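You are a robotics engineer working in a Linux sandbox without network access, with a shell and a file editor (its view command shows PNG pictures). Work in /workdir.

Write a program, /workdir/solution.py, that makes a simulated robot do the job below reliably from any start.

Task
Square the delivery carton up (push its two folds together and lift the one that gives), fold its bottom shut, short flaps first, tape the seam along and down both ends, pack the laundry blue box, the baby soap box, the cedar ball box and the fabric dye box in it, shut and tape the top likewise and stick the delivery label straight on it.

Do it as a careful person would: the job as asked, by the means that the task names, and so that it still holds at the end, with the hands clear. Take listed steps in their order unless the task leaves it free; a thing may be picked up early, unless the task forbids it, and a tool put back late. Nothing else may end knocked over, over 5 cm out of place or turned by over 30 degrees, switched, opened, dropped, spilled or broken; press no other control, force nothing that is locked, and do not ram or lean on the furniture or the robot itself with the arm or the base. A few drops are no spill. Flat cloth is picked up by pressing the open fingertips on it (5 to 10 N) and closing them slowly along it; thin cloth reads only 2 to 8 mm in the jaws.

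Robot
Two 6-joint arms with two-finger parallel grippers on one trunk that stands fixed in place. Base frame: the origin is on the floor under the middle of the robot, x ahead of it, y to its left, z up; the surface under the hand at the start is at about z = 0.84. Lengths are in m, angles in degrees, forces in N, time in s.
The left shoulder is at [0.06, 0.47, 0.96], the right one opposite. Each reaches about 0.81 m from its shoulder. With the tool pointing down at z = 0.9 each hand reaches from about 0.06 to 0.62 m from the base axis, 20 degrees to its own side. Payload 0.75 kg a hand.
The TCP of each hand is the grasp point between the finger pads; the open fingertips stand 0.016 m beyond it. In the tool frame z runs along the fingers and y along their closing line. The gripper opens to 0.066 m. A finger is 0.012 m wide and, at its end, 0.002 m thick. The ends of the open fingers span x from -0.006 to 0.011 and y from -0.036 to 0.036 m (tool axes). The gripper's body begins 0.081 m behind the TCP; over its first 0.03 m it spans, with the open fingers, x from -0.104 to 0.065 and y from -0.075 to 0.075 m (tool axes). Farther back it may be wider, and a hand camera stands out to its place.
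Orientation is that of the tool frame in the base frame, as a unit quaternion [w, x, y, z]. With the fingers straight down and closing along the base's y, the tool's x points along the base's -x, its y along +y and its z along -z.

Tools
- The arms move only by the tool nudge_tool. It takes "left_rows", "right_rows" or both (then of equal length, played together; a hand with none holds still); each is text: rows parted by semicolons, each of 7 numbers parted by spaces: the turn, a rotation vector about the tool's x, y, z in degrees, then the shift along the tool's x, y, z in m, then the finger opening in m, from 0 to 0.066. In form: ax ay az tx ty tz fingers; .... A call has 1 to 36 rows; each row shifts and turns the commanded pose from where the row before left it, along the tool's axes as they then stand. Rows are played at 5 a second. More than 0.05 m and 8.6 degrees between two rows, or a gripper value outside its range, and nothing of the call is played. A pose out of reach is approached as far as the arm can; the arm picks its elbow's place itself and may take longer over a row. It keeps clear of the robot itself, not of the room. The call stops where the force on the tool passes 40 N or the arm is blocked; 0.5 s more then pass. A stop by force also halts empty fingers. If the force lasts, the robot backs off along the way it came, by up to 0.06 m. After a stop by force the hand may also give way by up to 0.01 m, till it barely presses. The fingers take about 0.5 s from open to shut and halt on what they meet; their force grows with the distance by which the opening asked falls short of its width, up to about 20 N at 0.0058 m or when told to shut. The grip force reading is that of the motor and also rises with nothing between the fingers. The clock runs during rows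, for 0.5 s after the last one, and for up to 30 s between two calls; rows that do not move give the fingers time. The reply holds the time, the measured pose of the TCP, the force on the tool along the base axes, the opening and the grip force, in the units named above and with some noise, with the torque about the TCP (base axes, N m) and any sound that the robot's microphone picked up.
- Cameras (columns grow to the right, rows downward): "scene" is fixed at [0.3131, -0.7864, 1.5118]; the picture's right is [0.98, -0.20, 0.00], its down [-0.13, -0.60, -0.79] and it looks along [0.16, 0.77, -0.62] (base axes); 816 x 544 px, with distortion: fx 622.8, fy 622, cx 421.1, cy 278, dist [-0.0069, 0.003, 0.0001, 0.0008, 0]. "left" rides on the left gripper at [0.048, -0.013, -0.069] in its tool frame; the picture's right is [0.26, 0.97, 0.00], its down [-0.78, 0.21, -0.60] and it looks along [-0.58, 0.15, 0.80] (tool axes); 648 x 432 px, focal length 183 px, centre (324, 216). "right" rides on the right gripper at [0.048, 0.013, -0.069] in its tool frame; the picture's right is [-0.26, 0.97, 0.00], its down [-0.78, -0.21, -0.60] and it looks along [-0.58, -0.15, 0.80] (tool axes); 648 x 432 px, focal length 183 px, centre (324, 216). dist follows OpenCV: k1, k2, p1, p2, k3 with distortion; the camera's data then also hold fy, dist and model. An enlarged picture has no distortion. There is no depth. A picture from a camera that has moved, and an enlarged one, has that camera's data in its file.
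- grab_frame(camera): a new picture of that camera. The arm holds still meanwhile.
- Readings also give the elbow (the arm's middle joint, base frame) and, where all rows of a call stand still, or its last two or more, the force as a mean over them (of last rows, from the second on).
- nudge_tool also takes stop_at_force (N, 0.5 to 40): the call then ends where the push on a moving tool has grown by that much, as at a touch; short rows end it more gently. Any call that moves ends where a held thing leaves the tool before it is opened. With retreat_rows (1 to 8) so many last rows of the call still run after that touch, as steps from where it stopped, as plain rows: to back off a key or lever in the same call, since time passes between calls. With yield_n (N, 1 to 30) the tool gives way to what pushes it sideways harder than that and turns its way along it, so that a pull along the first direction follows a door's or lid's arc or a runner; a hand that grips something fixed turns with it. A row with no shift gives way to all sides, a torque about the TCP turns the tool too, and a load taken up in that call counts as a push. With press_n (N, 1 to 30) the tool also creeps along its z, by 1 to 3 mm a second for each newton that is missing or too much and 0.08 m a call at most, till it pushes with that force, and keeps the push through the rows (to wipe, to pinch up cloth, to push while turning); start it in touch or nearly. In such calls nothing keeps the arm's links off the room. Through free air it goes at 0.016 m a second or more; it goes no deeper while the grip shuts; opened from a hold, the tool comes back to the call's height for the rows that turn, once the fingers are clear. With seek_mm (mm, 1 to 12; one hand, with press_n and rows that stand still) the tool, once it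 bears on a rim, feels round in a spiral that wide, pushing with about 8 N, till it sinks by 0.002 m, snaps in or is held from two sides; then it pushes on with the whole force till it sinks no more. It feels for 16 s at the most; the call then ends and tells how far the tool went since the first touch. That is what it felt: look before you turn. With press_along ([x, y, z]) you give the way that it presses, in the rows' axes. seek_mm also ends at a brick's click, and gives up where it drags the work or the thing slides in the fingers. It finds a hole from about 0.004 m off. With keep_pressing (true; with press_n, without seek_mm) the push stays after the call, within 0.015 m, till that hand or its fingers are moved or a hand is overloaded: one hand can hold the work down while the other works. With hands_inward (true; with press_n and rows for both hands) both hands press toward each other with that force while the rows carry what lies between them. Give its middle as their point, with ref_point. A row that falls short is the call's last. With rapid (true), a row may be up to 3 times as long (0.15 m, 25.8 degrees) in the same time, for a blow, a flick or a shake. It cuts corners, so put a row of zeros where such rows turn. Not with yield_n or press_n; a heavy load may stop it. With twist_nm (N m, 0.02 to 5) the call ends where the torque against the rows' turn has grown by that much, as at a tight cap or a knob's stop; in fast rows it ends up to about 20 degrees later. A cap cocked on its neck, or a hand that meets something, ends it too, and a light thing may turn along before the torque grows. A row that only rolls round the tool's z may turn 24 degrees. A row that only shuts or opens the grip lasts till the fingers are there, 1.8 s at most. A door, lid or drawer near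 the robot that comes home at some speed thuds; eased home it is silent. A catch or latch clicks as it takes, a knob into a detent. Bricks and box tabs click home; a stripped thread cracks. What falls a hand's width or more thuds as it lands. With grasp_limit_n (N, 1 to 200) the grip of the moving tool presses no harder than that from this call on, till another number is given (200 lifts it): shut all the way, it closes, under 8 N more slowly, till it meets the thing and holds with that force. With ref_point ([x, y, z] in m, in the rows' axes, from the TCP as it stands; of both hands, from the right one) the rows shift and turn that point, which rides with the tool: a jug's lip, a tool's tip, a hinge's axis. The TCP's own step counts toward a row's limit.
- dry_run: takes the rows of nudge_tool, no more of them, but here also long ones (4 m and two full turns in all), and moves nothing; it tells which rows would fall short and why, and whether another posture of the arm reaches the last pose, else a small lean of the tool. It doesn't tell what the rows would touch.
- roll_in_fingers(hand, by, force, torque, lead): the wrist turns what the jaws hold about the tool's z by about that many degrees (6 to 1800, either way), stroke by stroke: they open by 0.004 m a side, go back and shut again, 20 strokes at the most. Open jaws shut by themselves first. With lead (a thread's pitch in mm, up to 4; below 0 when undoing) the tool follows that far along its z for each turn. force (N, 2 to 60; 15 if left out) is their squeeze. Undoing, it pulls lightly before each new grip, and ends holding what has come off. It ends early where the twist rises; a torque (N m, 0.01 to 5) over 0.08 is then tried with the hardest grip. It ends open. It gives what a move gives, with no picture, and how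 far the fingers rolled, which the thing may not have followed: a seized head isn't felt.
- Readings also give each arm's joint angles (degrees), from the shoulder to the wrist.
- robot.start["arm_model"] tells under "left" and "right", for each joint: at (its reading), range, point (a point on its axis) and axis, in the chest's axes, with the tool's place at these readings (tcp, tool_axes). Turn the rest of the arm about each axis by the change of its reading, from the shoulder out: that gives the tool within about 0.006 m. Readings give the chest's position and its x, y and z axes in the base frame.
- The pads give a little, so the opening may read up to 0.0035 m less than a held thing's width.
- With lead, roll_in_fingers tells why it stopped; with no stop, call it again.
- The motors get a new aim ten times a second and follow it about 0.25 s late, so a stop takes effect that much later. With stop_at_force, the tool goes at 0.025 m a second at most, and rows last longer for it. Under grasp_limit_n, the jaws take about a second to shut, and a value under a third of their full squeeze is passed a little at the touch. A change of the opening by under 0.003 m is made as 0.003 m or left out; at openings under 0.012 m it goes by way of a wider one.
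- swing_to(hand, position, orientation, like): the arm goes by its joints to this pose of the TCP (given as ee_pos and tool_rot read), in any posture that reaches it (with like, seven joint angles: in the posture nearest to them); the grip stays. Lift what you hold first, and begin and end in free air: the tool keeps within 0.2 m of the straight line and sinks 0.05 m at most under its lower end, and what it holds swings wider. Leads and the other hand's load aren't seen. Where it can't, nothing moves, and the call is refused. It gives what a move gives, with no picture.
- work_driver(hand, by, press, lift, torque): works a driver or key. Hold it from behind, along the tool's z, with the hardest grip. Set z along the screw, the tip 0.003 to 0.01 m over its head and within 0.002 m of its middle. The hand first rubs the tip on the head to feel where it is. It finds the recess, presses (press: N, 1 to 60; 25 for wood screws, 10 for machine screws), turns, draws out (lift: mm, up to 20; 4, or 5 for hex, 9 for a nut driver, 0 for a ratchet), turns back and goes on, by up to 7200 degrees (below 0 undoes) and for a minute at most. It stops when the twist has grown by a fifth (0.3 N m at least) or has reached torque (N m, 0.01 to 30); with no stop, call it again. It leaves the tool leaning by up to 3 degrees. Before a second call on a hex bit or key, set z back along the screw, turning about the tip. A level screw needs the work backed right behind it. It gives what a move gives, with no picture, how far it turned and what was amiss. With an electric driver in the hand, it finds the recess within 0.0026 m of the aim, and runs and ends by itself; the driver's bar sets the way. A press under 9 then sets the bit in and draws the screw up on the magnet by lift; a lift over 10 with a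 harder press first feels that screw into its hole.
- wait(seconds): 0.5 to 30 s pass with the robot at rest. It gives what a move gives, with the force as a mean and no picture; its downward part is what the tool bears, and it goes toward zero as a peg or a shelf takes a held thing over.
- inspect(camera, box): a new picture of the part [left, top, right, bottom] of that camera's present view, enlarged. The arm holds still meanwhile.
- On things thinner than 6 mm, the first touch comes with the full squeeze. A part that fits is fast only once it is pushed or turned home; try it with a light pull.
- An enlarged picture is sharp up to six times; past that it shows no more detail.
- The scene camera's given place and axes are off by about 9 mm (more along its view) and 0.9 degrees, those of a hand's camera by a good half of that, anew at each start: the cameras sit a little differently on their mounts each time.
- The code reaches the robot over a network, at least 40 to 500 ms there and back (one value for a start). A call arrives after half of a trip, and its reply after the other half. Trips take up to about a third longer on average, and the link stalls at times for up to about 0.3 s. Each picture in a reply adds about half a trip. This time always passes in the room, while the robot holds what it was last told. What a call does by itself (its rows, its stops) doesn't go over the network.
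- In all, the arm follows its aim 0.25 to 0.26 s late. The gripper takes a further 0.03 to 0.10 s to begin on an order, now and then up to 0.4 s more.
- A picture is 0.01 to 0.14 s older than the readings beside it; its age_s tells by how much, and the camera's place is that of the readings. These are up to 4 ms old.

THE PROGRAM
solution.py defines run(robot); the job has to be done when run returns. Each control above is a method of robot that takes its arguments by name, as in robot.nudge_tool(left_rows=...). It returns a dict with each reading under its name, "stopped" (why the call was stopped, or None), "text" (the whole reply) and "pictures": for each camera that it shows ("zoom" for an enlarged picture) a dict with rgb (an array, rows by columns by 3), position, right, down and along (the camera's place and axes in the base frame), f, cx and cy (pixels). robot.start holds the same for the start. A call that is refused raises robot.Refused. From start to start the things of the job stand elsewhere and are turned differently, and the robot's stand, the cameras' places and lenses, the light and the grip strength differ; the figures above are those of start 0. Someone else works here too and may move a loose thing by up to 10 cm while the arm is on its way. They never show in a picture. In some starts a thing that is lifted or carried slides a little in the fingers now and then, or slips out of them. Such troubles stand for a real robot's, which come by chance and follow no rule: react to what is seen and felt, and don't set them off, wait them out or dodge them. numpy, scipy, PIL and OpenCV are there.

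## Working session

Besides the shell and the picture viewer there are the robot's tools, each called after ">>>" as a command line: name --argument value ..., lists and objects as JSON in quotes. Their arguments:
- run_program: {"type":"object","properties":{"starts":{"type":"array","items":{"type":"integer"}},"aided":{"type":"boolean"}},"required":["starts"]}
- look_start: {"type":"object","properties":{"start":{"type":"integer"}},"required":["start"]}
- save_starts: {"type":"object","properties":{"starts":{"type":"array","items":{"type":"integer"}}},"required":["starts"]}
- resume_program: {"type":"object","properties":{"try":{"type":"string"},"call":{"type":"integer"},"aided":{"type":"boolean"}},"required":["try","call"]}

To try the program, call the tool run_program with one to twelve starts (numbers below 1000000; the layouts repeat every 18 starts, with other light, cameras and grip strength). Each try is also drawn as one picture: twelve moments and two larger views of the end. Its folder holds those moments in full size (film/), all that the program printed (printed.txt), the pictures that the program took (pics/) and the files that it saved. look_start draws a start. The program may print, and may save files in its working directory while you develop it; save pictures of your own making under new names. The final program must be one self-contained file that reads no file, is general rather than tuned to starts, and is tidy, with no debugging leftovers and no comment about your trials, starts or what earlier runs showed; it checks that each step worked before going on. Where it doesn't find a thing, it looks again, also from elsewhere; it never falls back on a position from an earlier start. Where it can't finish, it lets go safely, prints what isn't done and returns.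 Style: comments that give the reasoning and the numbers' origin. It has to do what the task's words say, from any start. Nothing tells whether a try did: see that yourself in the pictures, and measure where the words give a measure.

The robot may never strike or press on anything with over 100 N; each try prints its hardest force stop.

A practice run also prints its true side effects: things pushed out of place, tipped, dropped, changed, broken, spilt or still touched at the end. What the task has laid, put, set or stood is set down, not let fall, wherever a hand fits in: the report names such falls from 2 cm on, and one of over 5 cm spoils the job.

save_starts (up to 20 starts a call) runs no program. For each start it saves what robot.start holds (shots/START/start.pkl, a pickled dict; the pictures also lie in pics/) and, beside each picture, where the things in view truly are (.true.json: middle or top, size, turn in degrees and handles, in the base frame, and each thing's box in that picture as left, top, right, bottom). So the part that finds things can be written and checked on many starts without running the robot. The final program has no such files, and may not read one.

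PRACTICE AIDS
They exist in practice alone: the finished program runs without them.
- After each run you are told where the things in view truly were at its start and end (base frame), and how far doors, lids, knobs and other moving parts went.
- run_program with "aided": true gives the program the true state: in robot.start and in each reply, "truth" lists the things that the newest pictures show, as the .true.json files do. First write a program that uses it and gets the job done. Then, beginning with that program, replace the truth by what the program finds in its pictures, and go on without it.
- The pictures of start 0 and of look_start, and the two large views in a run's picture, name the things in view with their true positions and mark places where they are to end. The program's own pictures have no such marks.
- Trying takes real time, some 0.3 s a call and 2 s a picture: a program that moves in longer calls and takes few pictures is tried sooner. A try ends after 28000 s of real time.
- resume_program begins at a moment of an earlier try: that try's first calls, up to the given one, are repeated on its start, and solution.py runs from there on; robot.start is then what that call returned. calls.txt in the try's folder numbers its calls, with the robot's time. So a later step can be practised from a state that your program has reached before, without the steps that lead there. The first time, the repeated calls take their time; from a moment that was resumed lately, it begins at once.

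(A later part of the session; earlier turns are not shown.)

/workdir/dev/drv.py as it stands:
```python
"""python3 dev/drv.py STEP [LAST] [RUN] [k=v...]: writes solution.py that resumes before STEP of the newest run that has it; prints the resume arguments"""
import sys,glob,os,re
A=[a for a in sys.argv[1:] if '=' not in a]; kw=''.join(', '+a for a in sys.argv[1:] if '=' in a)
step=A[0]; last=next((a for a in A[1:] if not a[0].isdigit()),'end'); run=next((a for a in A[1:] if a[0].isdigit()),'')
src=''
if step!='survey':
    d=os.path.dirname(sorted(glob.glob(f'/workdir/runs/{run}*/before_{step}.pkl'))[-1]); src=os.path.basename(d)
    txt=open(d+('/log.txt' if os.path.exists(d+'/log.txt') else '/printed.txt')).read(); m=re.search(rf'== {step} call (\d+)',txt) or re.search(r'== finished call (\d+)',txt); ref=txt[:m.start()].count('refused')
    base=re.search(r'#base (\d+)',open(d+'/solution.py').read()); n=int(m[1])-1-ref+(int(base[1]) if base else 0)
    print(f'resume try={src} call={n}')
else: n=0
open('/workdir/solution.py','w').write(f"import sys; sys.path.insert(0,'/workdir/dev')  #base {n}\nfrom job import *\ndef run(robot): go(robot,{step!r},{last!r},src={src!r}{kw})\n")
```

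>>> run_program --starts '[4013,4014,4015,4016,4017,4018,4019,4020,4021,4022,4023,4024]' --aided false

```text
start 4013: the program ran to its end; ended at 1037 s after 701 calls; force stops 0; side effects: none; picture: runs/150_start4013/film.png
truly, at the start (base frame, m): delivery carton middle [0.445, -0.115, 0.842], turned -90.0 degrees; laundry blue box middle [0.435, 0.2, 0.869], turned -90.0 degrees; delivery carton inside top [0.4, -0.115, 0.918], turned -90.0 degrees; baby soap box middle [0.435, 0.09, 0.868], turned -90.0 degrees; cedar ball box middle [0.35, 0.2, 0.87], turned -90.0 degrees; fabric dye box middle [0.35, 0.09, 0.867], turned -90.0 degrees; delivery label middle [0.56, 0.145, 0.926], turned -90.0 degrees; delivery carton front bottom flap middle [0.356, -0.115, 0.842], turned to 0.0 degrees (shut 90.0, open 0.0); delivery carton back bottom flap middle [0.356, -0.265, 0.851], turned to 0.0 degrees (shut 90.0, open 0.0); delivery carton left bottom flap middle [0.36, -0.08, 0.848], turned to 0.0 degrees (shut 90.0, open 0.0); delivery carton back wall middle [0.445, -0.265, 0.851], turned to 178.0 degrees (shut 90.0, open 0.0); delivery carton left wall middle [0.445, -0.08, 0.848], turned to 2.0 degrees (shut 90.0, open 0.0); delivery carton front top flap middle [0.534, -0.115, 0.842], turned to 0.0 degrees (shut 90.0, open 0.0); delivery carton left top flap middle [0.53, -0.08, 0.848], turned to 0.0 degrees (shut 90.0, open 0.0); delivery carton back top flap middle [0.534, -0.265, 0.851], turned to 0.0 degrees (shut 90.0, open 0.0); red tape gun middle [0.475, -0.49, 0.88], turned -2.0 degrees
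truly, at the end (base frame, m): delivery carton middle [0.281, -0.168, 0.892], turned 133.0 degrees; laundry blue box middle [0.333, -0.06, 0.865], turned -55.0 degrees; baby soap box middle [0.392, -0.126, 0.864], turned 135.0 degrees; cedar ball box middle [0.352, 0.205, 0.87], turned -91.0 degrees; fabric dye box middle [0.35, 0.09, 0.867], turned -90.0 degrees; delivery label middle [0.56, 0.145, 0.926], turned -90.0 degrees; red tape gun middle [0.47, -0.49, 0.88], turned -1.0 degrees; tape gun board middle [0.476, -0.492, 0.845], turned -92.0 degrees; delivery carton left top flap middle [0.411, -0.194, 0.977], turned to 1.4 degrees (shut 90.0, open 0.0); delivery carton front top flap middle [0.266, -0.182, 0.975], turned to -32.0 degrees (shut 90.0, open 0.0); delivery carton left wall middle [0.412, -0.195, 0.892], turned to 88.1 degrees (shut 90.0, open 0.0)
truly, parts that move: delivery carton front bottom flap turns from 90 (shut) to 0 (open) degrees: 0 at the start, -0.1 to 90.4 on the way, 90.3 at the end; delivery carton back bottom flap turns from 90 (shut) to 0 (open) degrees: 0 at the start, 0 to 90.4 on the way, 90.1 at the end; delivery carton left bottom flap turns from 90 (shut) to 0 (open) degrees: 0 at the start, 0 to 155.1 on the way, 90 at the end; delivery carton back wall turns from 90 (shut) to 0 (open) degrees: 178 at the start, 47.8 to 178 on the way, 91.9 at the end; delivery carton left wall turns from 90 (shut) to 0 (open) degrees: 2 at the start, 2 to 132.2 on the way, 88.1 at the end; delivery carton front top flap turns from 90 (shut) to 0 (open) degrees: 0 at the start, -57.5 to 1.4 on the way, -32 at the end; delivery carton left top flap turns from 90 (shut) to 0 (open) degrees: 0 at the start, 0 to 1.5 on the way, 1.4 at the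 end; delivery carton back top flap turns from 90 (shut) to 0 (open) degrees: 0 at the start, -70.1 to 4.8 on the way, -39.9 at the end
pack the cedar ball box: what the left hand held has slipped out
pack the cedar ball box: the cedar ball box does not stay where it was seen
pack the cedar ball box: the cedar ball box does not stay where it was seen
pack the cedar ball box: the cedar ball box does not stay where it was seen
pack the cedar ball box: the cedar ball box does not stay where it was seen
pack the cedar ball box: the cedar ball box does not stay where it was seen
Stopped, because six tries to pack the cedar ball box failed. Not done: pack the cedar ball box, pack the fabric dye box, fold the short top flaps, fold the long top flaps, tape the top, put the tape gun back, stick the label on.

start 4014: the program ran to its end; ended at 1115 s after 760 calls; force stops 0; side effects: none; picture: runs/150_start4014/film.png
truly, at the start (base frame, m): laundry blue box middle [0.439, 0.193, 0.869], turned -88.0 degrees; delivery carton inside top [0.4, -0.115, 0.918], turned -90.0 degrees; baby soap box middle [0.442, 0.083, 0.868], turned -88.0 degrees; cedar ball box middle [0.354, 0.191, 0.87], turned -88.0 degrees; fabric dye box middle [0.357, 0.081, 0.867], turned -88.0 degrees; delivery label middle [0.565, 0.142, 0.926], turned -88.0 degrees; delivery carton left bottom flap middle [0.36, -0.08, 0.848], turned to 0.0 degrees (shut 90.0, open 0.0); delivery carton front bottom flap middle [0.356, -0.115, 0.842], turned to 0.0 degrees (shut 90.0, open 0.0); delivery carton left wall middle [0.445, -0.08, 0.848], turned to 2.0 degrees (shut 90.0, open 0.0); goods board middle [0.485, 0.14, 0.845], turned -88.0 degrees; delivery carton back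 bottom flap middle [0.356, -0.265, 0.851], turned to 0.0 degrees (shut 90.0, open 0.0); delivery carton right bottom flap middle [0.36, -0.3, 0.844], turned to -0.0 degrees (shut 90.0, open 0.0); delivery carton back wall middle [0.445, -0.265, 0.851], turned to 178.0 degrees (shut 90.0, open 0.0); label feeder middle [0.591, 0.142, 0.888], turned -88.0 degrees; delivery carton left top flap middle [0.53, -0.08, 0.848], turned to 0.0 degrees (shut 90.0, open 0.0); delivery carton front top flap middle [0.534, -0.115, 0.842], turned to 0.0 degrees (shut 90.0, open 0.0)
truly, at the end (base frame, m): delivery carton middle [0.28, -0.173, 0.892], turned 134.0 degrees; delivery label middle [0.311, -0.143, 0.945], turned -135.0 degrees; red tape gun middle [0.46, -0.469, 0.88], turned 5.0 degrees; tape gun board middle [0.464, -0.473, 0.845], turned -86.0 degrees; delivery carton left top flap middle [0.383, -0.171, 0.939], turned to 89.8 degrees (shut 90.0, open 0.0); delivery carton left wall middle [0.411, -0.197, 0.892], turned to 87.5 degrees (shut 90.0, open 0.0); delivery carton front top flap middle [0.307, -0.146, 0.943], turned to 90.1 degrees (shut 90.0, open 0.0)
truly, parts that move: delivery carton left bottom flap turns from 90 (shut) to 0 (open) degrees: 0 at the start, 0 to 154.5 on the way, 89.7 at the end; delivery carton front bottom flap turns from 90 (shut) to 0 (open) degrees: 0 at the start, -0.1 to 90.4 on the way, 90 at the end; delivery carton left wall turns from 90 (shut) to 0 (open) degrees: 2 at the start, 2 to 133.1 on the way, 87.5 at the end; delivery carton back bottom flap turns from 90 (shut) to 0 (open) degrees: 0 at the start, 0 to 90.4 on the way, 90 at the end; delivery carton right bottom flap turns from 90 (shut) to 0 (open)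 degrees: -0 at the start, -0 to 150.8 on the way, 89.7 at the end; delivery carton back wall turns from 90 (shut) to 0 (open) degrees: 178 at the start, 46.9 to 178 on the way, 92.5 at the end; delivery carton left top flap turns from 90 (shut) to 0 (open) degrees: 0 at the start, 0 to 109.9 on the way, 89.8 at the end; delivery carton front top flap turns from 90 (shut) to 0 (open) degrees: 0 at the start, -62.1 to 90.3 on the way, 90.1 at the end
pack the baby soap box: what the left hand held has slipped out

start 4015: the program ran to its end; ended at 1247 s after 723 calls; force stops 0; side effects: none; picture: runs/150_start4015/film.png
truly, at the start (base frame, m): delivery carton middle [0.445, -0.115, 0.842], turned -90.0 degrees; laundry blue box middle [0.427, 0.199, 0.869], turned -90.0 degrees; delivery carton inside top [0.4, -0.115, 0.918], turned -90.0 degrees; baby soap box middle [0.427, 0.089, 0.868], turned -90.0 degrees; cedar ball box middle [0.342, 0.2, 0.87], turned -90.0 degrees; fabric dye box middle [0.342, 0.09, 0.867], turned -90.0 degrees; delivery label middle [0.552, 0.143, 0.926], turned -90.0 degrees; delivery carton front bottom flap middle [0.356, -0.115, 0.842], turned to 0.0 degrees (shut 90.0, open 0.0); delivery carton left bottom flap middle [0.36, -0.08, 0.848], turned to 0.0 degrees (shut 90.0, open 0.0); delivery carton back bottom flap middle [0.356, -0.265, 0.851], turned to 0.0 degrees (shut 90.0, open 0.0); delivery carton left wall middle [0.445, -0.08, 0.848], turned to 2.0 degrees (shut 90.0, open 0.0); delivery carton back wall middle [0.445, -0.265, 0.851], turned to 178.0 degrees (shut 90.0, open 0.0); delivery carton left top flap middle [0.53, -0.08, 0.848], turned to 0.0 degrees (shut 90.0, open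 0.0); delivery carton front top flap middle [0.534, -0.115, 0.842], turned to 0.0 degrees (shut 90.0, open 0.0); delivery carton back top flap middle [0.534, -0.265, 0.851], turned to 0.0 degrees (shut 90.0, open 0.0); goods board middle [0.472, 0.144, 0.845], turned -90.0 degrees
truly, at the end (base frame, m): delivery carton middle [0.283, -0.174, 0.892], turned 135.0 degrees; delivery label middle [0.316, -0.145, 0.945], turned -135.0 degrees; red tape gun middle [0.46, -0.468, 0.88], turned -3.0 degrees; tape gun board middle [0.463, -0.471, 0.845], turned -95.0 degrees; delivery carton front top flap middle [0.311, -0.147, 0.943], turned to 90.1 degrees (shut 90.0, open 0.0)
truly, parts that move: delivery carton front bottom flap turns from 90 (shut) to 0 (open) degrees: 0 at the start, -0.1 to 90.3 on the way, 90 at the end; delivery carton left bottom flap turns from 90 (shut) to 0 (open) degrees: 0 at the start, 0 to 150.4 on the way, 89.7 at the end; delivery carton back bottom flap turns from 90 (shut) to 0 (open) degrees: 0 at the start, 0 to 90.4 on the way, 90 at the end; delivery carton left wall turns from 90 (shut) to 0 (open) degrees: 2 at the start, 2 to 132.7 on the way, 87.4 at the end; delivery carton back wall turns from 90 (shut) to 0 (open) degrees: 178 at the start, 47.3 to 178 on the way, 92.6 at the end; delivery carton left top flap turns from 90 (shut) to 0 (open) degrees: 0 at the start, 0 to 110 on the way, 89.8 at the end; delivery carton front top flap turns from 90 (shut) to 0 (open) degrees: 0 at the start, -61.5 to 90.3 on the way, 90.1 at the end; delivery carton back top flap turns from 90 (shut) to 0 (open) degrees: 0 at the start, -69.6 to 90.5 on the way, 90 at the end

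start 4016: the program ran to its end; ended at 1333 s after 810 calls; force stops 0; side effects: none; picture: runs/150_start4016/film.png
truly, at the start (base frame, m): delivery carton middle [0.495, -0.065, 0.842], turned -90.0 degrees; laundry blue box middle [0.489, 0.25, 0.869], turned -90.0 degrees; delivery carton inside top [0.45, -0.065, 0.918], turned -90.0 degrees; baby soap box middle [0.489, 0.14, 0.868], turned -90.0 degrees; cedar ball box middle [0.404, 0.25, 0.87], turned -90.0 degrees; fabric dye box middle [0.404, 0.14, 0.867], turned -90.0 degrees; delivery label middle [0.614, 0.195, 0.926], turned -90.0 degrees; delivery carton front bottom flap middle [0.406, -0.065, 0.842], turned to 0.0 degrees (shut 90.0, open 0.0); delivery carton left bottom flap middle [0.41, -0.03, 0.848], turned to 0.0 degrees (shut 90.0, open 0.0); delivery carton back bottom flap middle [0.406, -0.215, 0.851], turned to 0.0 degrees (shut 90.0, open 0.0); delivery carton left wall middle [0.495, -0.03, 0.848], turned to 2.0 degrees (shut 90.0, open 0.0); delivery carton back wall middle [0.495, -0.215, 0.851], turned to 178.0 degrees (shut 90.0, open 0.0); delivery carton left top flap middle [0.58, -0.03, 0.848], turned to 0.0 degrees (shut 90.0, open 0.0); delivery carton front top flap middle [0.584, -0.065, 0.842], turned to 0.0 degrees (shut 90.0, open 0.0); delivery carton back top flap middle [0.584, -0.215, 0.851], turned to 0.0 degrees (shut 90.0, open 0.0)
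truly, at the end (base frame, m): delivery carton middle [0.329, -0.181, 0.892], turned 133.0 degrees; delivery label middle [0.364, -0.154, 0.945], turned -136.0 degrees; red tape gun middle [0.523, -0.418, 0.88], turned -2.0 degrees; tape gun board middle [0.524, -0.419, 0.845], turned -92.0 degrees; delivery carton left wall middle [0.46, -0.207, 0.892], turned to 87.5 degrees (shut 90.0, open 0.0); delivery carton front top flap middle [0.357, -0.155, 0.943], turned to 90.1 degrees (shut 90.0, open 0.0)
truly, parts that move: delivery carton front bottom flap turns from 90 (shut) to 0 (open) degrees: 0 at the start, -0.1 to 90.4 on the way, 90 at the end; delivery carton left bottom flap turns from 90 (shut) to 0 (open) degrees: 0 at the start, 0 to 152.8 on the way, 89.7 at the end; delivery carton back bottom flap turns from 90 (shut) to 0 (open) degrees: 0 at the start, -0.2 to 90.4 on the way, 90 at the end; delivery carton left wall turns from 90 (shut) to 0 (open) degrees: 2 at the start, 2 to 133.5 on the way, 87.5 at the end; delivery carton back wall turns from 90 (shut) to 0 (open) degrees: 178 at the start, 46.6 to 178 on the way, 92.5 at the end; delivery carton left top flap turns from 90 (shut) to 0 (open) degrees: 0 at the start, 0 to 111.1 on the way, 89.8 at the end; delivery carton front top flap turns from 90 (shut) to 0 (open) degrees: 0 at the start, -61.1 to 90.3 on the way, 90.1 at the end; delivery carton back top flap turns from 90 (shut) to 0 (open) degrees: 0 at the start, -70.4 to 90.5 on the way, 90.1 at the end
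pack the fabric dye box: what the left hand held has slipped out
tape the top: the gun has slid in the jaws

start 4017: the program ran to its end; ended at 1137 s after 764 calls; force stops 0; side effects: none; picture: runs/150_start4017/film.png
truly, at the start (base frame, m): delivery carton middle [0.445, -0.015, 0.842], turned -90.0 degrees; laundry blue box middle [0.438, 0.287, 0.869], turned -90.0 degrees; delivery carton inside top [0.4, -0.015, 0.918], turned -90.0 degrees; baby soap box middle [0.439, 0.177, 0.868], turned -90.0 degrees; cedar ball box middle [0.353, 0.287, 0.87], turned -90.0 degrees; fabric dye box middle [0.354, 0.177, 0.867], turned -90.0 degrees; delivery label middle [0.564, 0.233, 0.926], turned -90.0 degrees; goods board middle [0.484, 0.232, 0.845], turned -90.0 degrees; delivery carton front bottom flap middle [0.356, -0.015, 0.842], turned to 0.0 degrees (shut 90.0, open 0.0); delivery carton left bottom flap middle [0.36, 0.02, 0.848], turned to 0.0 degrees (shut 90.0, open 0.0); delivery carton back bottom flap middle [0.356, -0.165, 0.851], turned to 0.0 degrees (shut 90.0, open 0.0); delivery carton right bottom flap middle [0.36, -0.2, 0.844], turned to -0.0 degrees (shut 90.0, open 0.0); delivery carton left wall middle [0.445, 0.02, 0.848], turned to 2.0 degrees (shut 90.0, open 0.0); label feeder middle [0.59, 0.233, 0.888], turned -90.0 degrees; delivery carton back wall middle [0.445, -0.165, 0.851], turned to 178.0 degrees (shut 90.0, open 0.0); delivery carton right wall middle [0.445, -0.2, 0.844], turned to 2.0 degrees (shut 90.0, open 0.0)
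truly, at the end (base frame, m): delivery carton middle [0.28, -0.154, 0.892], turned 136.0 degrees; delivery label middle [0.314, -0.128, 0.945], turned -134.0 degrees; red tape gun middle [0.474, -0.384, 0.88], turned 2.0 degrees; tape gun board middle [0.477, -0.388, 0.845], turned -89.0 degrees; goods board middle [0.484, 0.233, 0.845], turned -90.0 degrees; delivery carton left top flap middle [0.383, -0.149, 0.939], turned to 89.8 degrees (shut 90.0, open 0.0); delivery carton left wall middle [0.411, -0.175, 0.892], turned to 87.6 degrees (shut 90.0, open 0.0); label feeder middle [0.59, 0.233, 0.888], turned -90.0 degrees
truly, parts that move: delivery carton front bottom flap turns from 90 (shut) to 0 (open) degrees: 0 at the start, -0.5 to 90.4 on the way, 90 at the end; delivery carton left bottom flap turns from 90 (shut) to 0 (open) degrees: 0 at the start, 0 to 151.3 on the way, 89.7 at the end; delivery carton back bottom flap turns from 90 (shut) to 0 (open) degrees: 0 at the start, 0 to 90.4 on the way, 90 at the end; delivery carton right bottom flap turns from 90 (shut) to 0 (open) degrees: -0 at the start, -0 to 151.1 on the way, 89.7 at the end; delivery carton left wall turns from 90 (shut) to 0 (open) degrees: 2 at the start, 2 to 133.7 on the way, 87.6 at the end; delivery carton back wall turns from 90 (shut) to 0 (open) degrees: 178 at the start, 46.3 to 178 on the way, 92.4 at the end; delivery carton right wall turns from 90 (shut) to 0 (open) degrees: 2 at the start, 2 to 133.7 on the way, 87.6 at the end; delivery carton left top flap turns from 90 (shut) to 0 (open) degrees: 0 at the start, 0 to 111.4 on the way, 89.8 at the end

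start 4018: the program ran to its end; ended at 355 s after 242 calls; force stops 0; side effects: none; picture: runs/150_start4018/film.png
truly, at the start (base frame, m): delivery carton middle [0.545, -0.165, 0.842], turned -90.0 degrees; laundry blue box middle [0.535, 0.15, 0.869], turned -90.0 degrees; delivery carton inside top [0.5, -0.165, 0.918], turned -90.0 degrees; baby soap box middle [0.535, 0.04, 0.868], turned -90.0 degrees; cedar ball box middle [0.45, 0.15, 0.87], turned -90.0 degrees; fabric dye box middle [0.45, 0.04, 0.867], turned -90.0 degrees; delivery label middle [0.66, 0.095, 0.926], turned -90.0 degrees; delivery carton back bottom flap middle [0.456, -0.315, 0.851], turned to 0.0 degrees (shut 90.0, open 0.0); delivery carton front bottom flap middle [0.456, -0.165, 0.842], turned to 0.0 degrees (shut 90.0, open 0.0); delivery carton left bottom flap middle [0.46, -0.13, 0.848], turned to 0.0 degrees (shut 90.0, open 0.0); delivery carton back wall middle [0.545, -0.315, 0.851], turned to 178.0 degrees (shut 90.0, open 0.0); delivery carton left wall middle [0.545, -0.13, 0.848], turned to 2.0 degrees (shut 90.0, open 0.0); delivery carton back top flap middle [0.634, -0.315, 0.851], turned to 0.0 degrees (shut 90.0, open 0.0); delivery carton front top flap middle [0.634, -0.165, 0.842], turned to 0.0 degrees (shut 90.0, open 0.0); delivery carton left top flap middle [0.63, -0.13, 0.848], turned to 0.0 degrees (shut 90.0, open 0.0); red tape gun middle [0.565, -0.543, 0.88], turned 1.0 degrees
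truly, at the end (base frame, m): delivery carton middle [0.5, -0.135, 0.966], turned 120.0 degrees; laundry blue box middle [0.535, 0.15, 0.869], turned -90.0 degrees; delivery carton inside top [0.433, -0.174, 1.011], turned 120.0 degrees; baby soap box middle [0.535, 0.04, 0.868], turned -90.0 degrees; cedar ball box middle [0.45, 0.15, 0.87], turned -90.0 degrees; fabric dye box middle [0.45, 0.04, 0.867], turned -90.0 degrees; delivery label middle [0.66, 0.095, 0.926], turned -90.0 degrees; red tape gun middle [0.565, -0.543, 0.88], turned 1.0 degrees; tape gun board middle [0.565, -0.545, 0.845], turned -89.0 degrees; delivery carton left wall middle [0.488, -0.268, 0.966], turned to 87.4 degrees (shut 90.0, open 0.0); delivery carton left bottom flap middle [0.47, -0.234, 1.013], turned to 90.2 degrees (shut 90.0, open 0.0); delivery carton back bottom flap middle [0.363, -0.207, 1.055], turned to -1.4 degrees (shut 90.0, open 0.0); delivery carton back wall middle [0.364, -0.207, 0.966], turned to 92.6 degrees (shut 90.0, open 0.0); delivery carton left top flap middle [0.488, -0.268, 0.882], turned to -0.0 degrees (shut 90.0, open 0.0); delivery carton back top flap middle [0.364, -0.206, 0.878], turned to 1.1 degrees (shut 90.0, open 0.0); delivery carton front bottom flap middle [0.5, -0.135, 1.055], turned to -1.3 degrees (shut 90.0, open 0.0)
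truly, parts that move: delivery carton back bottom flap turns from 90 (shut) to 0 (open) degrees: 0 at the start, -1.5 to 0 on the way, -1.4 at the end; delivery carton front bottom flap turns from 90 (shut) to 0 (open) degrees: 0 at the start, -1.4 to 0 on the way, -1.3 at the end; delivery carton left bottom flap turns from 90 (shut) to 0 (open) degrees: 0 at the start, 0 to 149.6 on the way, 90.2 at the end; delivery carton back wall turns from 90 (shut) to 0 (open) degrees: 178 at the start, 47.5 to 178 on the way, 92.6 at the end; delivery carton left wall turns from 90 (shut) to 0 (open) degrees: 2 at the start, 2 to 132.5 on the way, 87.4 at the end; delivery carton back top flap turns from 90 (shut) to 0 (open) degrees: 0 at the start, -0.4 to 1.1 on the way, 1.1 at the end; delivery carton front top flap turns from 90 (shut) to 0 (open) degrees: 0 at the start, 0 to 1.5 on the way, 0.6 at the end; delivery carton left top flap turns from 90 (shut) to 0 (open) degrees: 0 at the start, 0 to 0 on the way, -0 at the end
fold the long bottom flaps: the carton has been moved
fold the long bottom flaps: the carton has been moved
fold the long bottom flaps: the carton has been moved
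fold the long bottom flaps: the carton has been moved
fold the long bottom flaps: the carton has been moved
fold the long bottom flaps: the carton has been moved
Stopped, because six tries to fold the long bottom flaps failed. Not done: fold the long bottom flaps, tape the bottom, turn the carton over, spread the long top flaps, pack the laundry blue box, pack the baby soap box, pack the cedar ball box, pack the fabric dye box, fold the short top flaps, fold the long top flaps, tape the top, put the tape gun back, stick the label on.

start 4019: the program ran to its end; ended at 1352 s after 776 calls; force stops 0; side effects: none; picture: runs/150_start4019/film.png
truly, at the start (base frame, m): delivery carton middle [0.445, -0.065, 0.842], turned -90.0 degrees; laundry blue box middle [0.435, 0.25, 0.869], turned -90.0 degrees; delivery carton inside top [0.4, -0.065, 0.918], turned -90.0 degrees; baby soap box middle [0.435, 0.14, 0.868], turned -90.0 degrees; cedar ball box middle [0.35, 0.25, 0.87], turned -90.0 degrees; fabric dye box middle [0.35, 0.14, 0.867], turned -90.0 degrees; delivery label middle [0.56, 0.195, 0.926], turned -90.0 degrees; goods board middle [0.48, 0.195, 0.845], turned -90.0 degrees; delivery carton left bottom flap middle [0.36, -0.03, 0.848], turned to 0.0 degrees (shut 90.0, open 0.0); delivery carton front bottom flap middle [0.356, -0.065, 0.842], turned to 0.0 degrees (shut 90.0, open 0.0); delivery carton left wall middle [0.445, -0.03, 0.848], turned to 2.0 degrees (shut 90.0, open 0.0); label feeder middle [0.586, 0.195, 0.888], turned -90.0 degrees; delivery carton back bottom flap middle [0.356, -0.215, 0.851], turned to 0.0 degrees (shut 90.0, open 0.0); delivery carton back wall middle [0.445, -0.215, 0.851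], turned to 178.0 degrees (shut 90.0, open 0.0); delivery carton left top flap middle [0.53, -0.03, 0.848], turned to 0.0 degrees (shut 90.0, open 0.0); delivery carton front top flap middle [0.534, -0.065, 0.842], turned to 0.0 degrees (shut 90.0, open 0.0)
truly, at the end (base frame, m): delivery carton middle [0.281, -0.176, 0.892], turned 134.0 degrees; delivery label middle [0.312, -0.143, 0.945], turned -134.0 degrees; red tape gun middle [0.476, -0.428, 0.88], turned -2.0 degrees; tape gun board middle [0.478, -0.432, 0.845], turned -93.0 degrees; delivery carton left wall middle [0.412, -0.199, 0.892], turned to 87.4 degrees (shut 90.0, open 0.0); delivery carton front top flap middle [0.308, -0.149, 0.943], turned to 90.1 degrees (shut 90.0, open 0.0); goods board middle [0.48, 0.195, 0.845], turned -90.0 degrees
truly, parts that move: delivery carton left bottom flap turns from 90 (shut) to 0 (open) degrees: 0 at the start, 0 to 155.4 on the way, 89.7 at the end; delivery carton front bottom flap turns from 90 (shut) to 0 (open) degrees: 0 at the start, -0.1 to 90.4 on the way, 90 at the end; delivery carton left wall turns from 90 (shut) to 0 (open) degrees: 2 at the start, 2 to 133.2 on the way, 87.4 at the end; delivery carton back bottom flap turns from 90 (shut) to 0 (open) degrees: 0 at the start, 0 to 90.4 on the way, 90 at the end; delivery carton back wall turns from 90 (shut) to 0 (open) degrees: 178 at the start, 46.8 to 178 on the way, 92.6 at the end; delivery carton left top flap turns from 90 (shut) to 0 (open) degrees: 0 at the start, 0 to 110.3 on the way, 89.8 at the end; delivery carton front top flap turns from 90 (shut) to 0 (open) degrees: 0 at the start, -60 to 90.3 on the way, 90.1 at the end; delivery carton back top flap turns from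 90 (shut) to 0 (open) degrees: 0 at the start, -70.1 to 90.5 on the way, 90.1 at the end

start 4020: the program ran to its end; ended at 1190 s after 784 calls; force stops 0; side effects: none; picture: runs/150_start4020/film.png
truly, at the start (base frame, m): laundry blue box middle [0.436, 0.287, 0.869], turned -88.0 degrees; delivery carton inside top [0.4, -0.015, 0.918], turned -90.0 degrees; baby soap box middle [0.439, 0.177, 0.868], turned -88.0 degrees; cedar ball box middle [0.351, 0.284, 0.87], turned -88.0 degrees; fabric dye box middle [0.354, 0.174, 0.867], turned -88.0 degrees; delivery label middle [0.563, 0.235, 0.926], turned -88.0 degrees; delivery carton front bottom flap middle [0.356, -0.015, 0.842], turned to 0.0 degrees (shut 90.0, open 0.0); delivery carton left bottom flap middle [0.36, 0.02, 0.848], turned to 0.0 degrees (shut 90.0, open 0.0); delivery carton back bottom flap middle [0.356, -0.165, 0.851], turned to 0.0 degrees (shut 90.0, open 0.0); delivery carton right bottom flap middle [0.36, -0.2, 0.844], turned to -0.0 degrees (shut 90.0, open 0.0); delivery carton left wall middle [0.445, 0.02, 0.848], turned to 2.0 degrees (shut 90.0, open 0.0); delivery carton back wall middle [0.445, -0.165, 0.851], turned to 178.0 degrees (shut 90.0, open 0.0); delivery carton right wall middle [0.445, -0.2, 0.844], turned to 2.0 degrees (shut 90.0, open 0.0); delivery carton left top flap middle [0.53, 0.02, 0.848], turned to 0.0 degrees (shut 90.0, open 0.0); delivery carton front top flap middle [0.534, -0.015, 0.842], turned to 0.0 degrees (shut 90.0, open 0.0); delivery carton back top flap middle [0.534, -0.165, 0.851], turned to 0.0 degrees (shut 90.0, open 0.0)
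truly, at the end (base frame, m): delivery carton middle [0.282, -0.156, 0.892], turned 135.0 degrees; delivery label middle [0.317, -0.128, 0.945], turned -134.0 degrees; red tape gun middle [0.476, -0.377, 0.88], turned 1.0 degrees; tape gun board middle [0.477, -0.381, 0.845], turned -89.0 degrees; delivery carton left top flap middle [0.385, -0.153, 0.939], turned to 89.8 degrees (shut 90.0, open 0.0); delivery carton left wall middle [0.413, -0.178, 0.892], turned to 87.4 degrees (shut 90.0, open 0.0); goods board middle [0.483, 0.233, 0.845], turned -88.0 degrees; delivery carton front top flap middle [0.309, -0.129, 0.943], turned to 90.2 degrees (shut 90.0, open 0.0)
truly, parts that move: delivery carton front bottom flap turns from 90 (shut) to 0 (open) degrees: 0 at the start, -1.1 to 90.3 on the way, 90 at the end; delivery carton left bottom flap turns from 90 (shut) to 0 (open) degrees: 0 at the start, 0 to 150.3 on the way, 89.7 at the end; delivery carton back bottom flap turns from 90 (shut) to 0 (open) degrees: 0 at the start, 0 to 90.3 on the way, 90 at the end; delivery carton right bottom flap turns from 90 (shut) to 0 (open) degrees: -0 at the start, -0 to 153.7 on the way, 89.7 at the end; delivery carton left wall turns from 90 (shut) to 0 (open) degrees: 2 at the start, 2 to 133.2 on the way, 87.4 at the end; delivery carton back wall turns from 90 (shut) to 0 (open) degrees: 178 at the start, 46.8 to 178 on the way, 92.6 at the end; delivery carton right wall turns from 90 (shut) to 0 (open) degrees: 2 at the start, 2 to 133.2 on the way, 87.4 at the end; delivery carton left top flap turns from 90 (shut) to 0 (open) degrees: 0 at the start, 0 to 109.9 on the way, 89.8 at the end

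start 4021: the program ran to its end; ended at 1369 s after 763 calls; force stops 1, the hardest at 40 N; side effects: none; picture: runs/150_start4021/film.png
truly, at the start (base frame, m): delivery carton middle [0.445, -0.115, 0.842], turned -90.0 degrees; laundry blue box middle [0.429, 0.194, 0.869], turned -91.0 degrees; delivery carton inside top [0.4, -0.115, 0.918], turned -90.0 degrees; baby soap box middle [0.428, 0.084, 0.868], turned -91.0 degrees; cedar ball box middle [0.344, 0.195, 0.87], turned -91.0 degrees; fabric dye box middle [0.343, 0.085, 0.867], turned -91.0 degrees; delivery label middle [0.554, 0.137, 0.926], turned -91.0 degrees; delivery carton front bottom flap middle [0.356, -0.115, 0.842], turned to 0.0 degrees (shut 90.0, open 0.0); delivery carton left bottom flap middle [0.36, -0.08, 0.848], turned to 0.0 degrees (shut 90.0, open 0.0); delivery carton back bottom flap middle [0.356, -0.265, 0.851], turned to 0.0 degrees (shut 90.0, open 0.0); delivery carton left wall middle [0.445, -0.08, 0.848], turned to 2.0 degrees (shut 90.0, open 0.0); delivery carton right bottom flap middle [0.36, -0.3, 0.844], turned to -0.0 degrees (shut 90.0, open 0.0); goods board middle [0.474, 0.138, 0.845], turned -91.0 degrees; delivery carton back wall middle [0.445, -0.265, 0.851], turned to 178.0 degrees (shut 90.0, open 0.0); delivery carton right wall middle [0.445, -0.3, 0.844], turned to 2.0 degrees (shut 90.0, open 0.0); delivery carton left top flap middle [0.53, -0.08, 0.848], turned to 0.0 degrees (shut 90.0, open 0.0)
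truly, at the end (base frame, m): delivery carton middle [0.282, -0.175, 0.892], turned 134.0 degrees; delivery label middle [0.311, -0.146, 0.945], turned -135.0 degrees; red tape gun middle [0.456, -0.487, 0.88], turned 0.0 degrees; tape gun board middle [0.458, -0.491, 0.845], turned -90.0 degrees; delivery carton left wall middle [0.413, -0.199, 0.892], turned to 87.5 degrees (shut 90.0, open 0.0); delivery carton front top flap middle [0.309, -0.148, 0.943], turned to 90.2 degrees (shut 90.0, open 0.0)
truly, parts that move: delivery carton front bottom flap turns from 90 (shut) to 0 (open) degrees: 0 at the start, -0.1 to 90.4 on the way, 90 at the end; delivery carton left bottom flap turns from 90 (shut) to 0 (open) degrees: 0 at the start, 0 to 160 on the way, 89.7 at the end; delivery carton back bottom flap turns from 90 (shut) to 0 (open) degrees: 0 at the start, 0 to 90.4 on the way, 90 at the end; delivery carton left wall turns from 90 (shut) to 0 (open) degrees: 2 at the start, 2 to 133 on the way, 87.5 at the end; delivery carton right bottom flap turns from 90 (shut) to 0 (open) degrees: -0 at the start, -0 to 168 on the way, 89.7 at the end; delivery carton back wall turns from 90 (shut) to 0 (open) degrees: 178 at the start, 47 to 178 on the way, 92.5 at the end; delivery carton right wall turns from 90 (shut) to 0 (open) degrees: 2 at the start, 2 to 133 on the way, 87.5 at the end; delivery carton left top flap turns from 90 (shut) to 0 (open) degrees: 0 at the start, 0 to 110 on the way, 89.9 at the end
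tape the top: a move was stopped: stopped in row 2 (right hand): the force on the tool passed its limit at 40 N (the readings are from after the stop); the commanded pose is now the measured one

start 4022: the program ran to its end; ended at 1213 s after 708 calls; force stops 0; side effects: none; picture: runs/150_start4022/film.png
truly, at the start (base frame, m): delivery carton middle [0.445, -0.115, 0.842], turned -90.0 degrees; laundry blue box middle [0.435, 0.2, 0.869], turned -90.0 degrees; delivery carton inside top [0.4, -0.115, 0.918], turned -90.0 degrees; baby soap box middle [0.435, 0.09, 0.868], turned -90.0 degrees; cedar ball box middle [0.35, 0.2, 0.87], turned -90.0 degrees; fabric dye box middle [0.35, 0.09, 0.867], turned -90.0 degrees; delivery label middle [0.56, 0.145, 0.926], turned -90.0 degrees; delivery carton front bottom flap middle [0.356, -0.115, 0.842], turned to 0.0 degrees (shut 90.0, open 0.0); delivery carton left bottom flap middle [0.36, -0.08, 0.848], turned to 0.0 degrees (shut 90.0, open 0.0); delivery carton back bottom flap middle [0.356, -0.265, 0.851], turned to 0.0 degrees (shut 90.0, open 0.0); delivery carton left wall middle [0.445, -0.08, 0.848], turned to 2.0 degrees (shut 90.0, open 0.0); delivery carton right bottom flap middle [0.36, -0.3, 0.844], turned to -0.0 degrees (shut 90.0, open 0.0); goods board middle [0.48, 0.145, 0.845], turned -90.0 degrees; delivery carton back wall middle [0.445, -0.265, 0.851], turned to 178.0 degrees (shut 90.0, open 0.0); delivery carton right wall middle [0.445, -0.3, 0.844], turned to 2.0 degrees (shut 90.0, open 0.0); delivery carton left top flap middle [0.53, -0.08, 0.848], turned to 0.0 degrees (shut 90.0, open 0.0)
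truly, at the end (base frame, m): delivery carton middle [0.278, -0.174, 0.892], turned 134.0 degrees; delivery label middle [0.31, -0.147, 0.945], turned -135.0 degrees; red tape gun middle [0.479, -0.492, 0.88], turned 0.0 degrees; tape gun board middle [0.48, -0.495, 0.845], turned -90.0 degrees; delivery carton left top flap middle [0.381, -0.172, 0.939], turned to 89.8 degrees (shut 90.0, open 0.0); delivery carton left wall middle [0.409, -0.198, 0.892], turned to 87.5 degrees (shut 90.0, open 0.0); delivery carton front top flap middle [0.305, -0.147, 0.943], turned to 90.1 degrees (shut 90.0, open 0.0)
truly, parts that move: delivery carton front bottom flap turns from 90 (shut) to 0 (open) degrees: 0 at the start, -0.1 to 90.4 on the way, 90.1 at the end; delivery carton left bottom flap turns from 90 (shut) to 0 (open) degrees: 0 at the start, 0 to 151.1 on the way, 89.7 at the end; delivery carton back bottom flap turns from 90 (shut) to 0 (open) degrees: 0 at the start, 0 to 90.4 on the way, 90 at the end; delivery carton left wall turns from 90 (shut) to 0 (open) degrees: 2 at the start, 2 to 133.3 on the way, 87.5 at the end; delivery carton right bottom flap turns from 90 (shut) to 0 (open) degrees: -0 at the start, -0 to 151 on the way, 89.7 at the end; delivery carton back wall turns from 90 (shut) to 0 (open) degrees: 178 at the start, 46.7 to 178 on the way, 92.5 at the end; delivery carton right wall turns from 90 (shut) to 0 (open) degrees: 2 at the start, 2 to 133.3 on the way, 87.5 at the end; delivery carton left top flap turns from 90 (shut) to 0 (open) degrees: 0 at the start, 0 to 110.2 on the way, 89.8 at the end

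start 4023: the program ran to its end; ended at 1283 s after 778 calls; force stops 0; side effects: none; picture: runs/150_start4023/film.png
truly, at the start (base frame, m): delivery carton middle [0.445, -0.115, 0.842], turned -90.0 degrees; laundry blue box middle [0.434, 0.192, 0.869], turned -91.0 degrees; delivery carton inside top [0.4, -0.115, 0.918], turned -90.0 degrees; baby soap box middle [0.431, 0.082, 0.868], turned -91.0 degrees; cedar ball box middle [0.349, 0.195, 0.87], turned -91.0 degrees; fabric dye box middle [0.347, 0.085, 0.867], turned -91.0 degrees; delivery label middle [0.558, 0.134, 0.926], turned -91.0 degrees; delivery carton front bottom flap middle [0.356, -0.115, 0.842], turned to 0.0 degrees (shut 90.0, open 0.0); delivery carton left bottom flap middle [0.36, -0.08, 0.848], turned to 0.0 degrees (shut 90.0, open 0.0); delivery carton back bottom flap middle [0.356, -0.265, 0.851], turned to 0.0 degrees (shut 90.0, open 0.0); delivery carton left wall middle [0.445, -0.08, 0.848], turned to 2.0 degrees (shut 90.0, open 0.0); goods board middle [0.478, 0.136, 0.845], turned -91.0 degrees; delivery carton back wall middle [0.445, -0.265, 0.851], turned to 178.0 degrees (shut 90.0, open 0.0); delivery carton left top flap middle [0.53, -0.08, 0.848], turned to 0.0 degrees (shut 90.0, open 0.0); delivery carton front top flap middle [0.534, -0.115, 0.842], turned to 0.0 degrees (shut 90.0, open 0.0); label feeder middle [0.584, 0.134, 0.888], turned -91.0 degrees
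truly, at the end (base frame, m): delivery carton middle [0.273, -0.175, 0.892], turned 132.0 degrees; delivery label middle [0.308, -0.149, 0.945], turned -137.0 degrees; red tape gun middle [0.46, -0.48, 0.88], turned 3.0 degrees; tape gun board middle [0.46, -0.485, 0.845], turned -89.0 degrees; delivery carton left wall middle [0.403, -0.204, 0.892], turned to 87.4 degrees (shut 90.0, open 0.0); delivery carton left top flap middle [0.376, -0.177, 0.939], turned to 89.8 degrees (shut 90.0, open 0.0); delivery carton front top flap middle [0.301, -0.149, 0.943], turned to 90.2 degrees (shut 90.0, open 0.0)
truly, parts that move: delivery carton front bottom flap turns from 90 (shut) to 0 (open) degrees: 0 at the start, -0.1 to 90.4 on the way, 90 at the end; delivery carton left bottom flap turns from 90 (shut) to 0 (open) degrees: 0 at the start, 0 to 156 on the way, 89.7 at the end; delivery carton back bottom flap turns from 90 (shut) to 0 (open) degrees: 0 at the start, 0 to 90.4 on the way, 90 at the end; delivery carton left wall turns from 90 (shut) to 0 (open) degrees: 2 at the start, 2 to 132.7 on the way, 87.4 at the end; delivery carton back wall turns from 90 (shut) to 0 (open) degrees: 178 at the start, 47.3 to 178 on the way, 92.6 at the end; delivery carton left top flap turns from 90 (shut) to 0 (open) degrees: 0 at the start, 0 to 110.6 on the way, 89.8 at the end; delivery carton front top flap turns from 90 (shut) to 0 (open) degrees: 0 at the start, -59.6 to 90.3 on the way, 90.2 at the end; delivery carton back top flap turns from 90 (shut) to 0 (open) degrees: 0 at the start, -69.3 to 90.5 on the way, 90 at the end

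start 4024: the program ran to its end; ended at 1391 s after 792 calls; force stops 0; side effects: none; picture: runs/150_start4024/film.png
truly, at the start (base frame, m): delivery carton middle [0.495, -0.065, 0.842], turned -90.0 degrees; laundry blue box middle [0.485, 0.25, 0.869], turned -90.0 degrees; delivery carton inside top [0.45, -0.065, 0.918], turned -90.0 degrees; baby soap box middle [0.485, 0.14, 0.868], turned -90.0 degrees; cedar ball box middle [0.4, 0.25, 0.87], turned -90.0 degrees; fabric dye box middle [0.4, 0.14, 0.867], turned -90.0 degrees; delivery label middle [0.61, 0.195, 0.926], turned -90.0 degrees; delivery carton left bottom flap middle [0.41, -0.03, 0.848], turned to 0.0 degrees (shut 90.0, open 0.0); delivery carton front bottom flap middle [0.406, -0.065, 0.842], turned to 0.0 degrees (shut 90.0, open 0.0); delivery carton back bottom flap middle [0.406, -0.215, 0.851], turned to 0.0 degrees (shut 90.0, open 0.0); delivery carton left wall middle [0.495, -0.03, 0.848], turned to 2.0 degrees (shut 90.0, open 0.0); delivery carton back wall middle [0.495, -0.215, 0.851], turned to 178.0 degrees (shut 90.0, open 0.0); delivery carton left top flap middle [0.58, -0.03, 0.848], turned to 0.0 degrees (shut 90.0, open 0.0); delivery carton front top flap middle [0.584, -0.065, 0.842], turned to 0.0 degrees (shut 90.0, open 0.0); delivery carton back top flap middle [0.584, -0.215, 0.851], turned to 0.0 degrees (shut 90.0, open 0.0); goods board middle [0.53, 0.195, 0.845], turned -90.0 degrees
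truly, at the end (base frame, m): delivery carton middle [0.332, -0.187, 0.892], turned 131.0 degrees; delivery label middle [0.365, -0.163, 0.945], turned -139.0 degrees; red tape gun middle [0.51, -0.436, 0.88], turned -4.0 degrees; tape gun board middle [0.516, -0.441, 0.845], turned -95.0 degrees; delivery carton front top flap middle [0.36, -0.162, 0.943], turned to 90.2 degrees (shut 90.0, open 0.0)
truly, parts that move: delivery carton left bottom flap turns from 90 (shut) to 0 (open) degrees: 0 at the start, 0 to 149.2 on the way, 89.7 at the end; delivery carton front bottom flap turns from 90 (shut) to 0 (open) degrees: 0 at the start, -0.1 to 90.3 on the way, 90 at the end; delivery carton back bottom flap turns from 90 (shut) to 0 (open) degrees: 0 at the start, 0 to 90.3 on the way, 90 at the end; delivery carton left wall turns from 90 (shut) to 0 (open) degrees: 2 at the start, 2 to 133.3 on the way, 87.5 at the end; delivery carton back wall turns from 90 (shut) to 0 (open) degrees: 178 at the start, 46.7 to 178 on the way, 92.5 at the end; delivery carton left top flap turns from 90 (shut) to 0 (open) degrees: 0 at the start, 0 to 111.1 on the way, 89.8 at the end; delivery carton front top flap turns from 90 (shut) to 0 (open) degrees: 0 at the start, -64.6 to 90.3 on the way, 90.2 at the end; delivery carton back top flap turns from 90 (shut) to 0 (open) degrees: 0 at the start, -62 to 90.5 on the way, 90.1 at the end
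```

```bash
cd /workdir; python3 dev/drv.py survey pack4 patience=3; cat solution.py; sed -n 440,475p runs/150_start4013/calls.txt | awk '{printf "%s:%s ",$1,$4}'; echo;  ls runs/150_start4013/pics | grep png | awk -F_ '$1>=470 && $1<=540' | tr '\n' ' '; echo;  ls runs/150_start4018/pics | grep png | awk -F_ '$1>=150 && $1<=215' | tr '\n' ' '
```

```text
import sys; sys.path.insert(0,'/workdir/dev')  #base 0
from job import *
def run(robot): go(robot,'survey','pack4',src='', patience=3)
440:nudge_tool 441:nudge_tool 442:nudge_tool 443:grab_frame 444:swing_to 445:grab_frame 446:swing_to 447:grab_frame 448:grab_frame 449:swing_to 450:grab_frame 451:nudge_tool 452:nudge_tool 453:nudge_tool 454:nudge_tool 455:grab_frame 456:nudge_tool 457:nudge_tool 458:nudge_tool 459:nudge_tool 460:nudge_tool 461:nudge_tool 462:nudge_tool 463:nudge_tool 464:grab_frame 465:swing_to 466:grab_frame 467:swing_to 468:grab_frame 469:swing_to 470:grab_frame 471:grab_frame 472:swing_to 473:grab_frame 474:swing_to 475:grab_frame 
470_left.png 478_right.png 480_left.png 482_right.png 483_scene.png 485_left.png 490_left.png 499_right.png 501_right.png 503_right.png 505_left.png 506_scene.png 508_left.png 510_right.png 511_scene.png 513_left.png 515_left.png 516_scene.png 518_left.png 520_left.png 521_scene.png 523_left.png 525_left.png 526_scene.png 528_left.png 530_left.png 531_scene.png 533_left.png 535_left.png 536_scene.png 538_left.png 540_left.png 
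164_left.png 166_right.png 167_scene.png 173_left.png 174_right.png 175_scene.png 180_left.png 182_right.png 183_scene.png 189_left.png 190_right.png 191_scene.png 196_left.png 198_right.png 199_scene.png 205_left.png 206_right.png 207_scene.png 212_left.png 214_right.png 215_scene.png 
```

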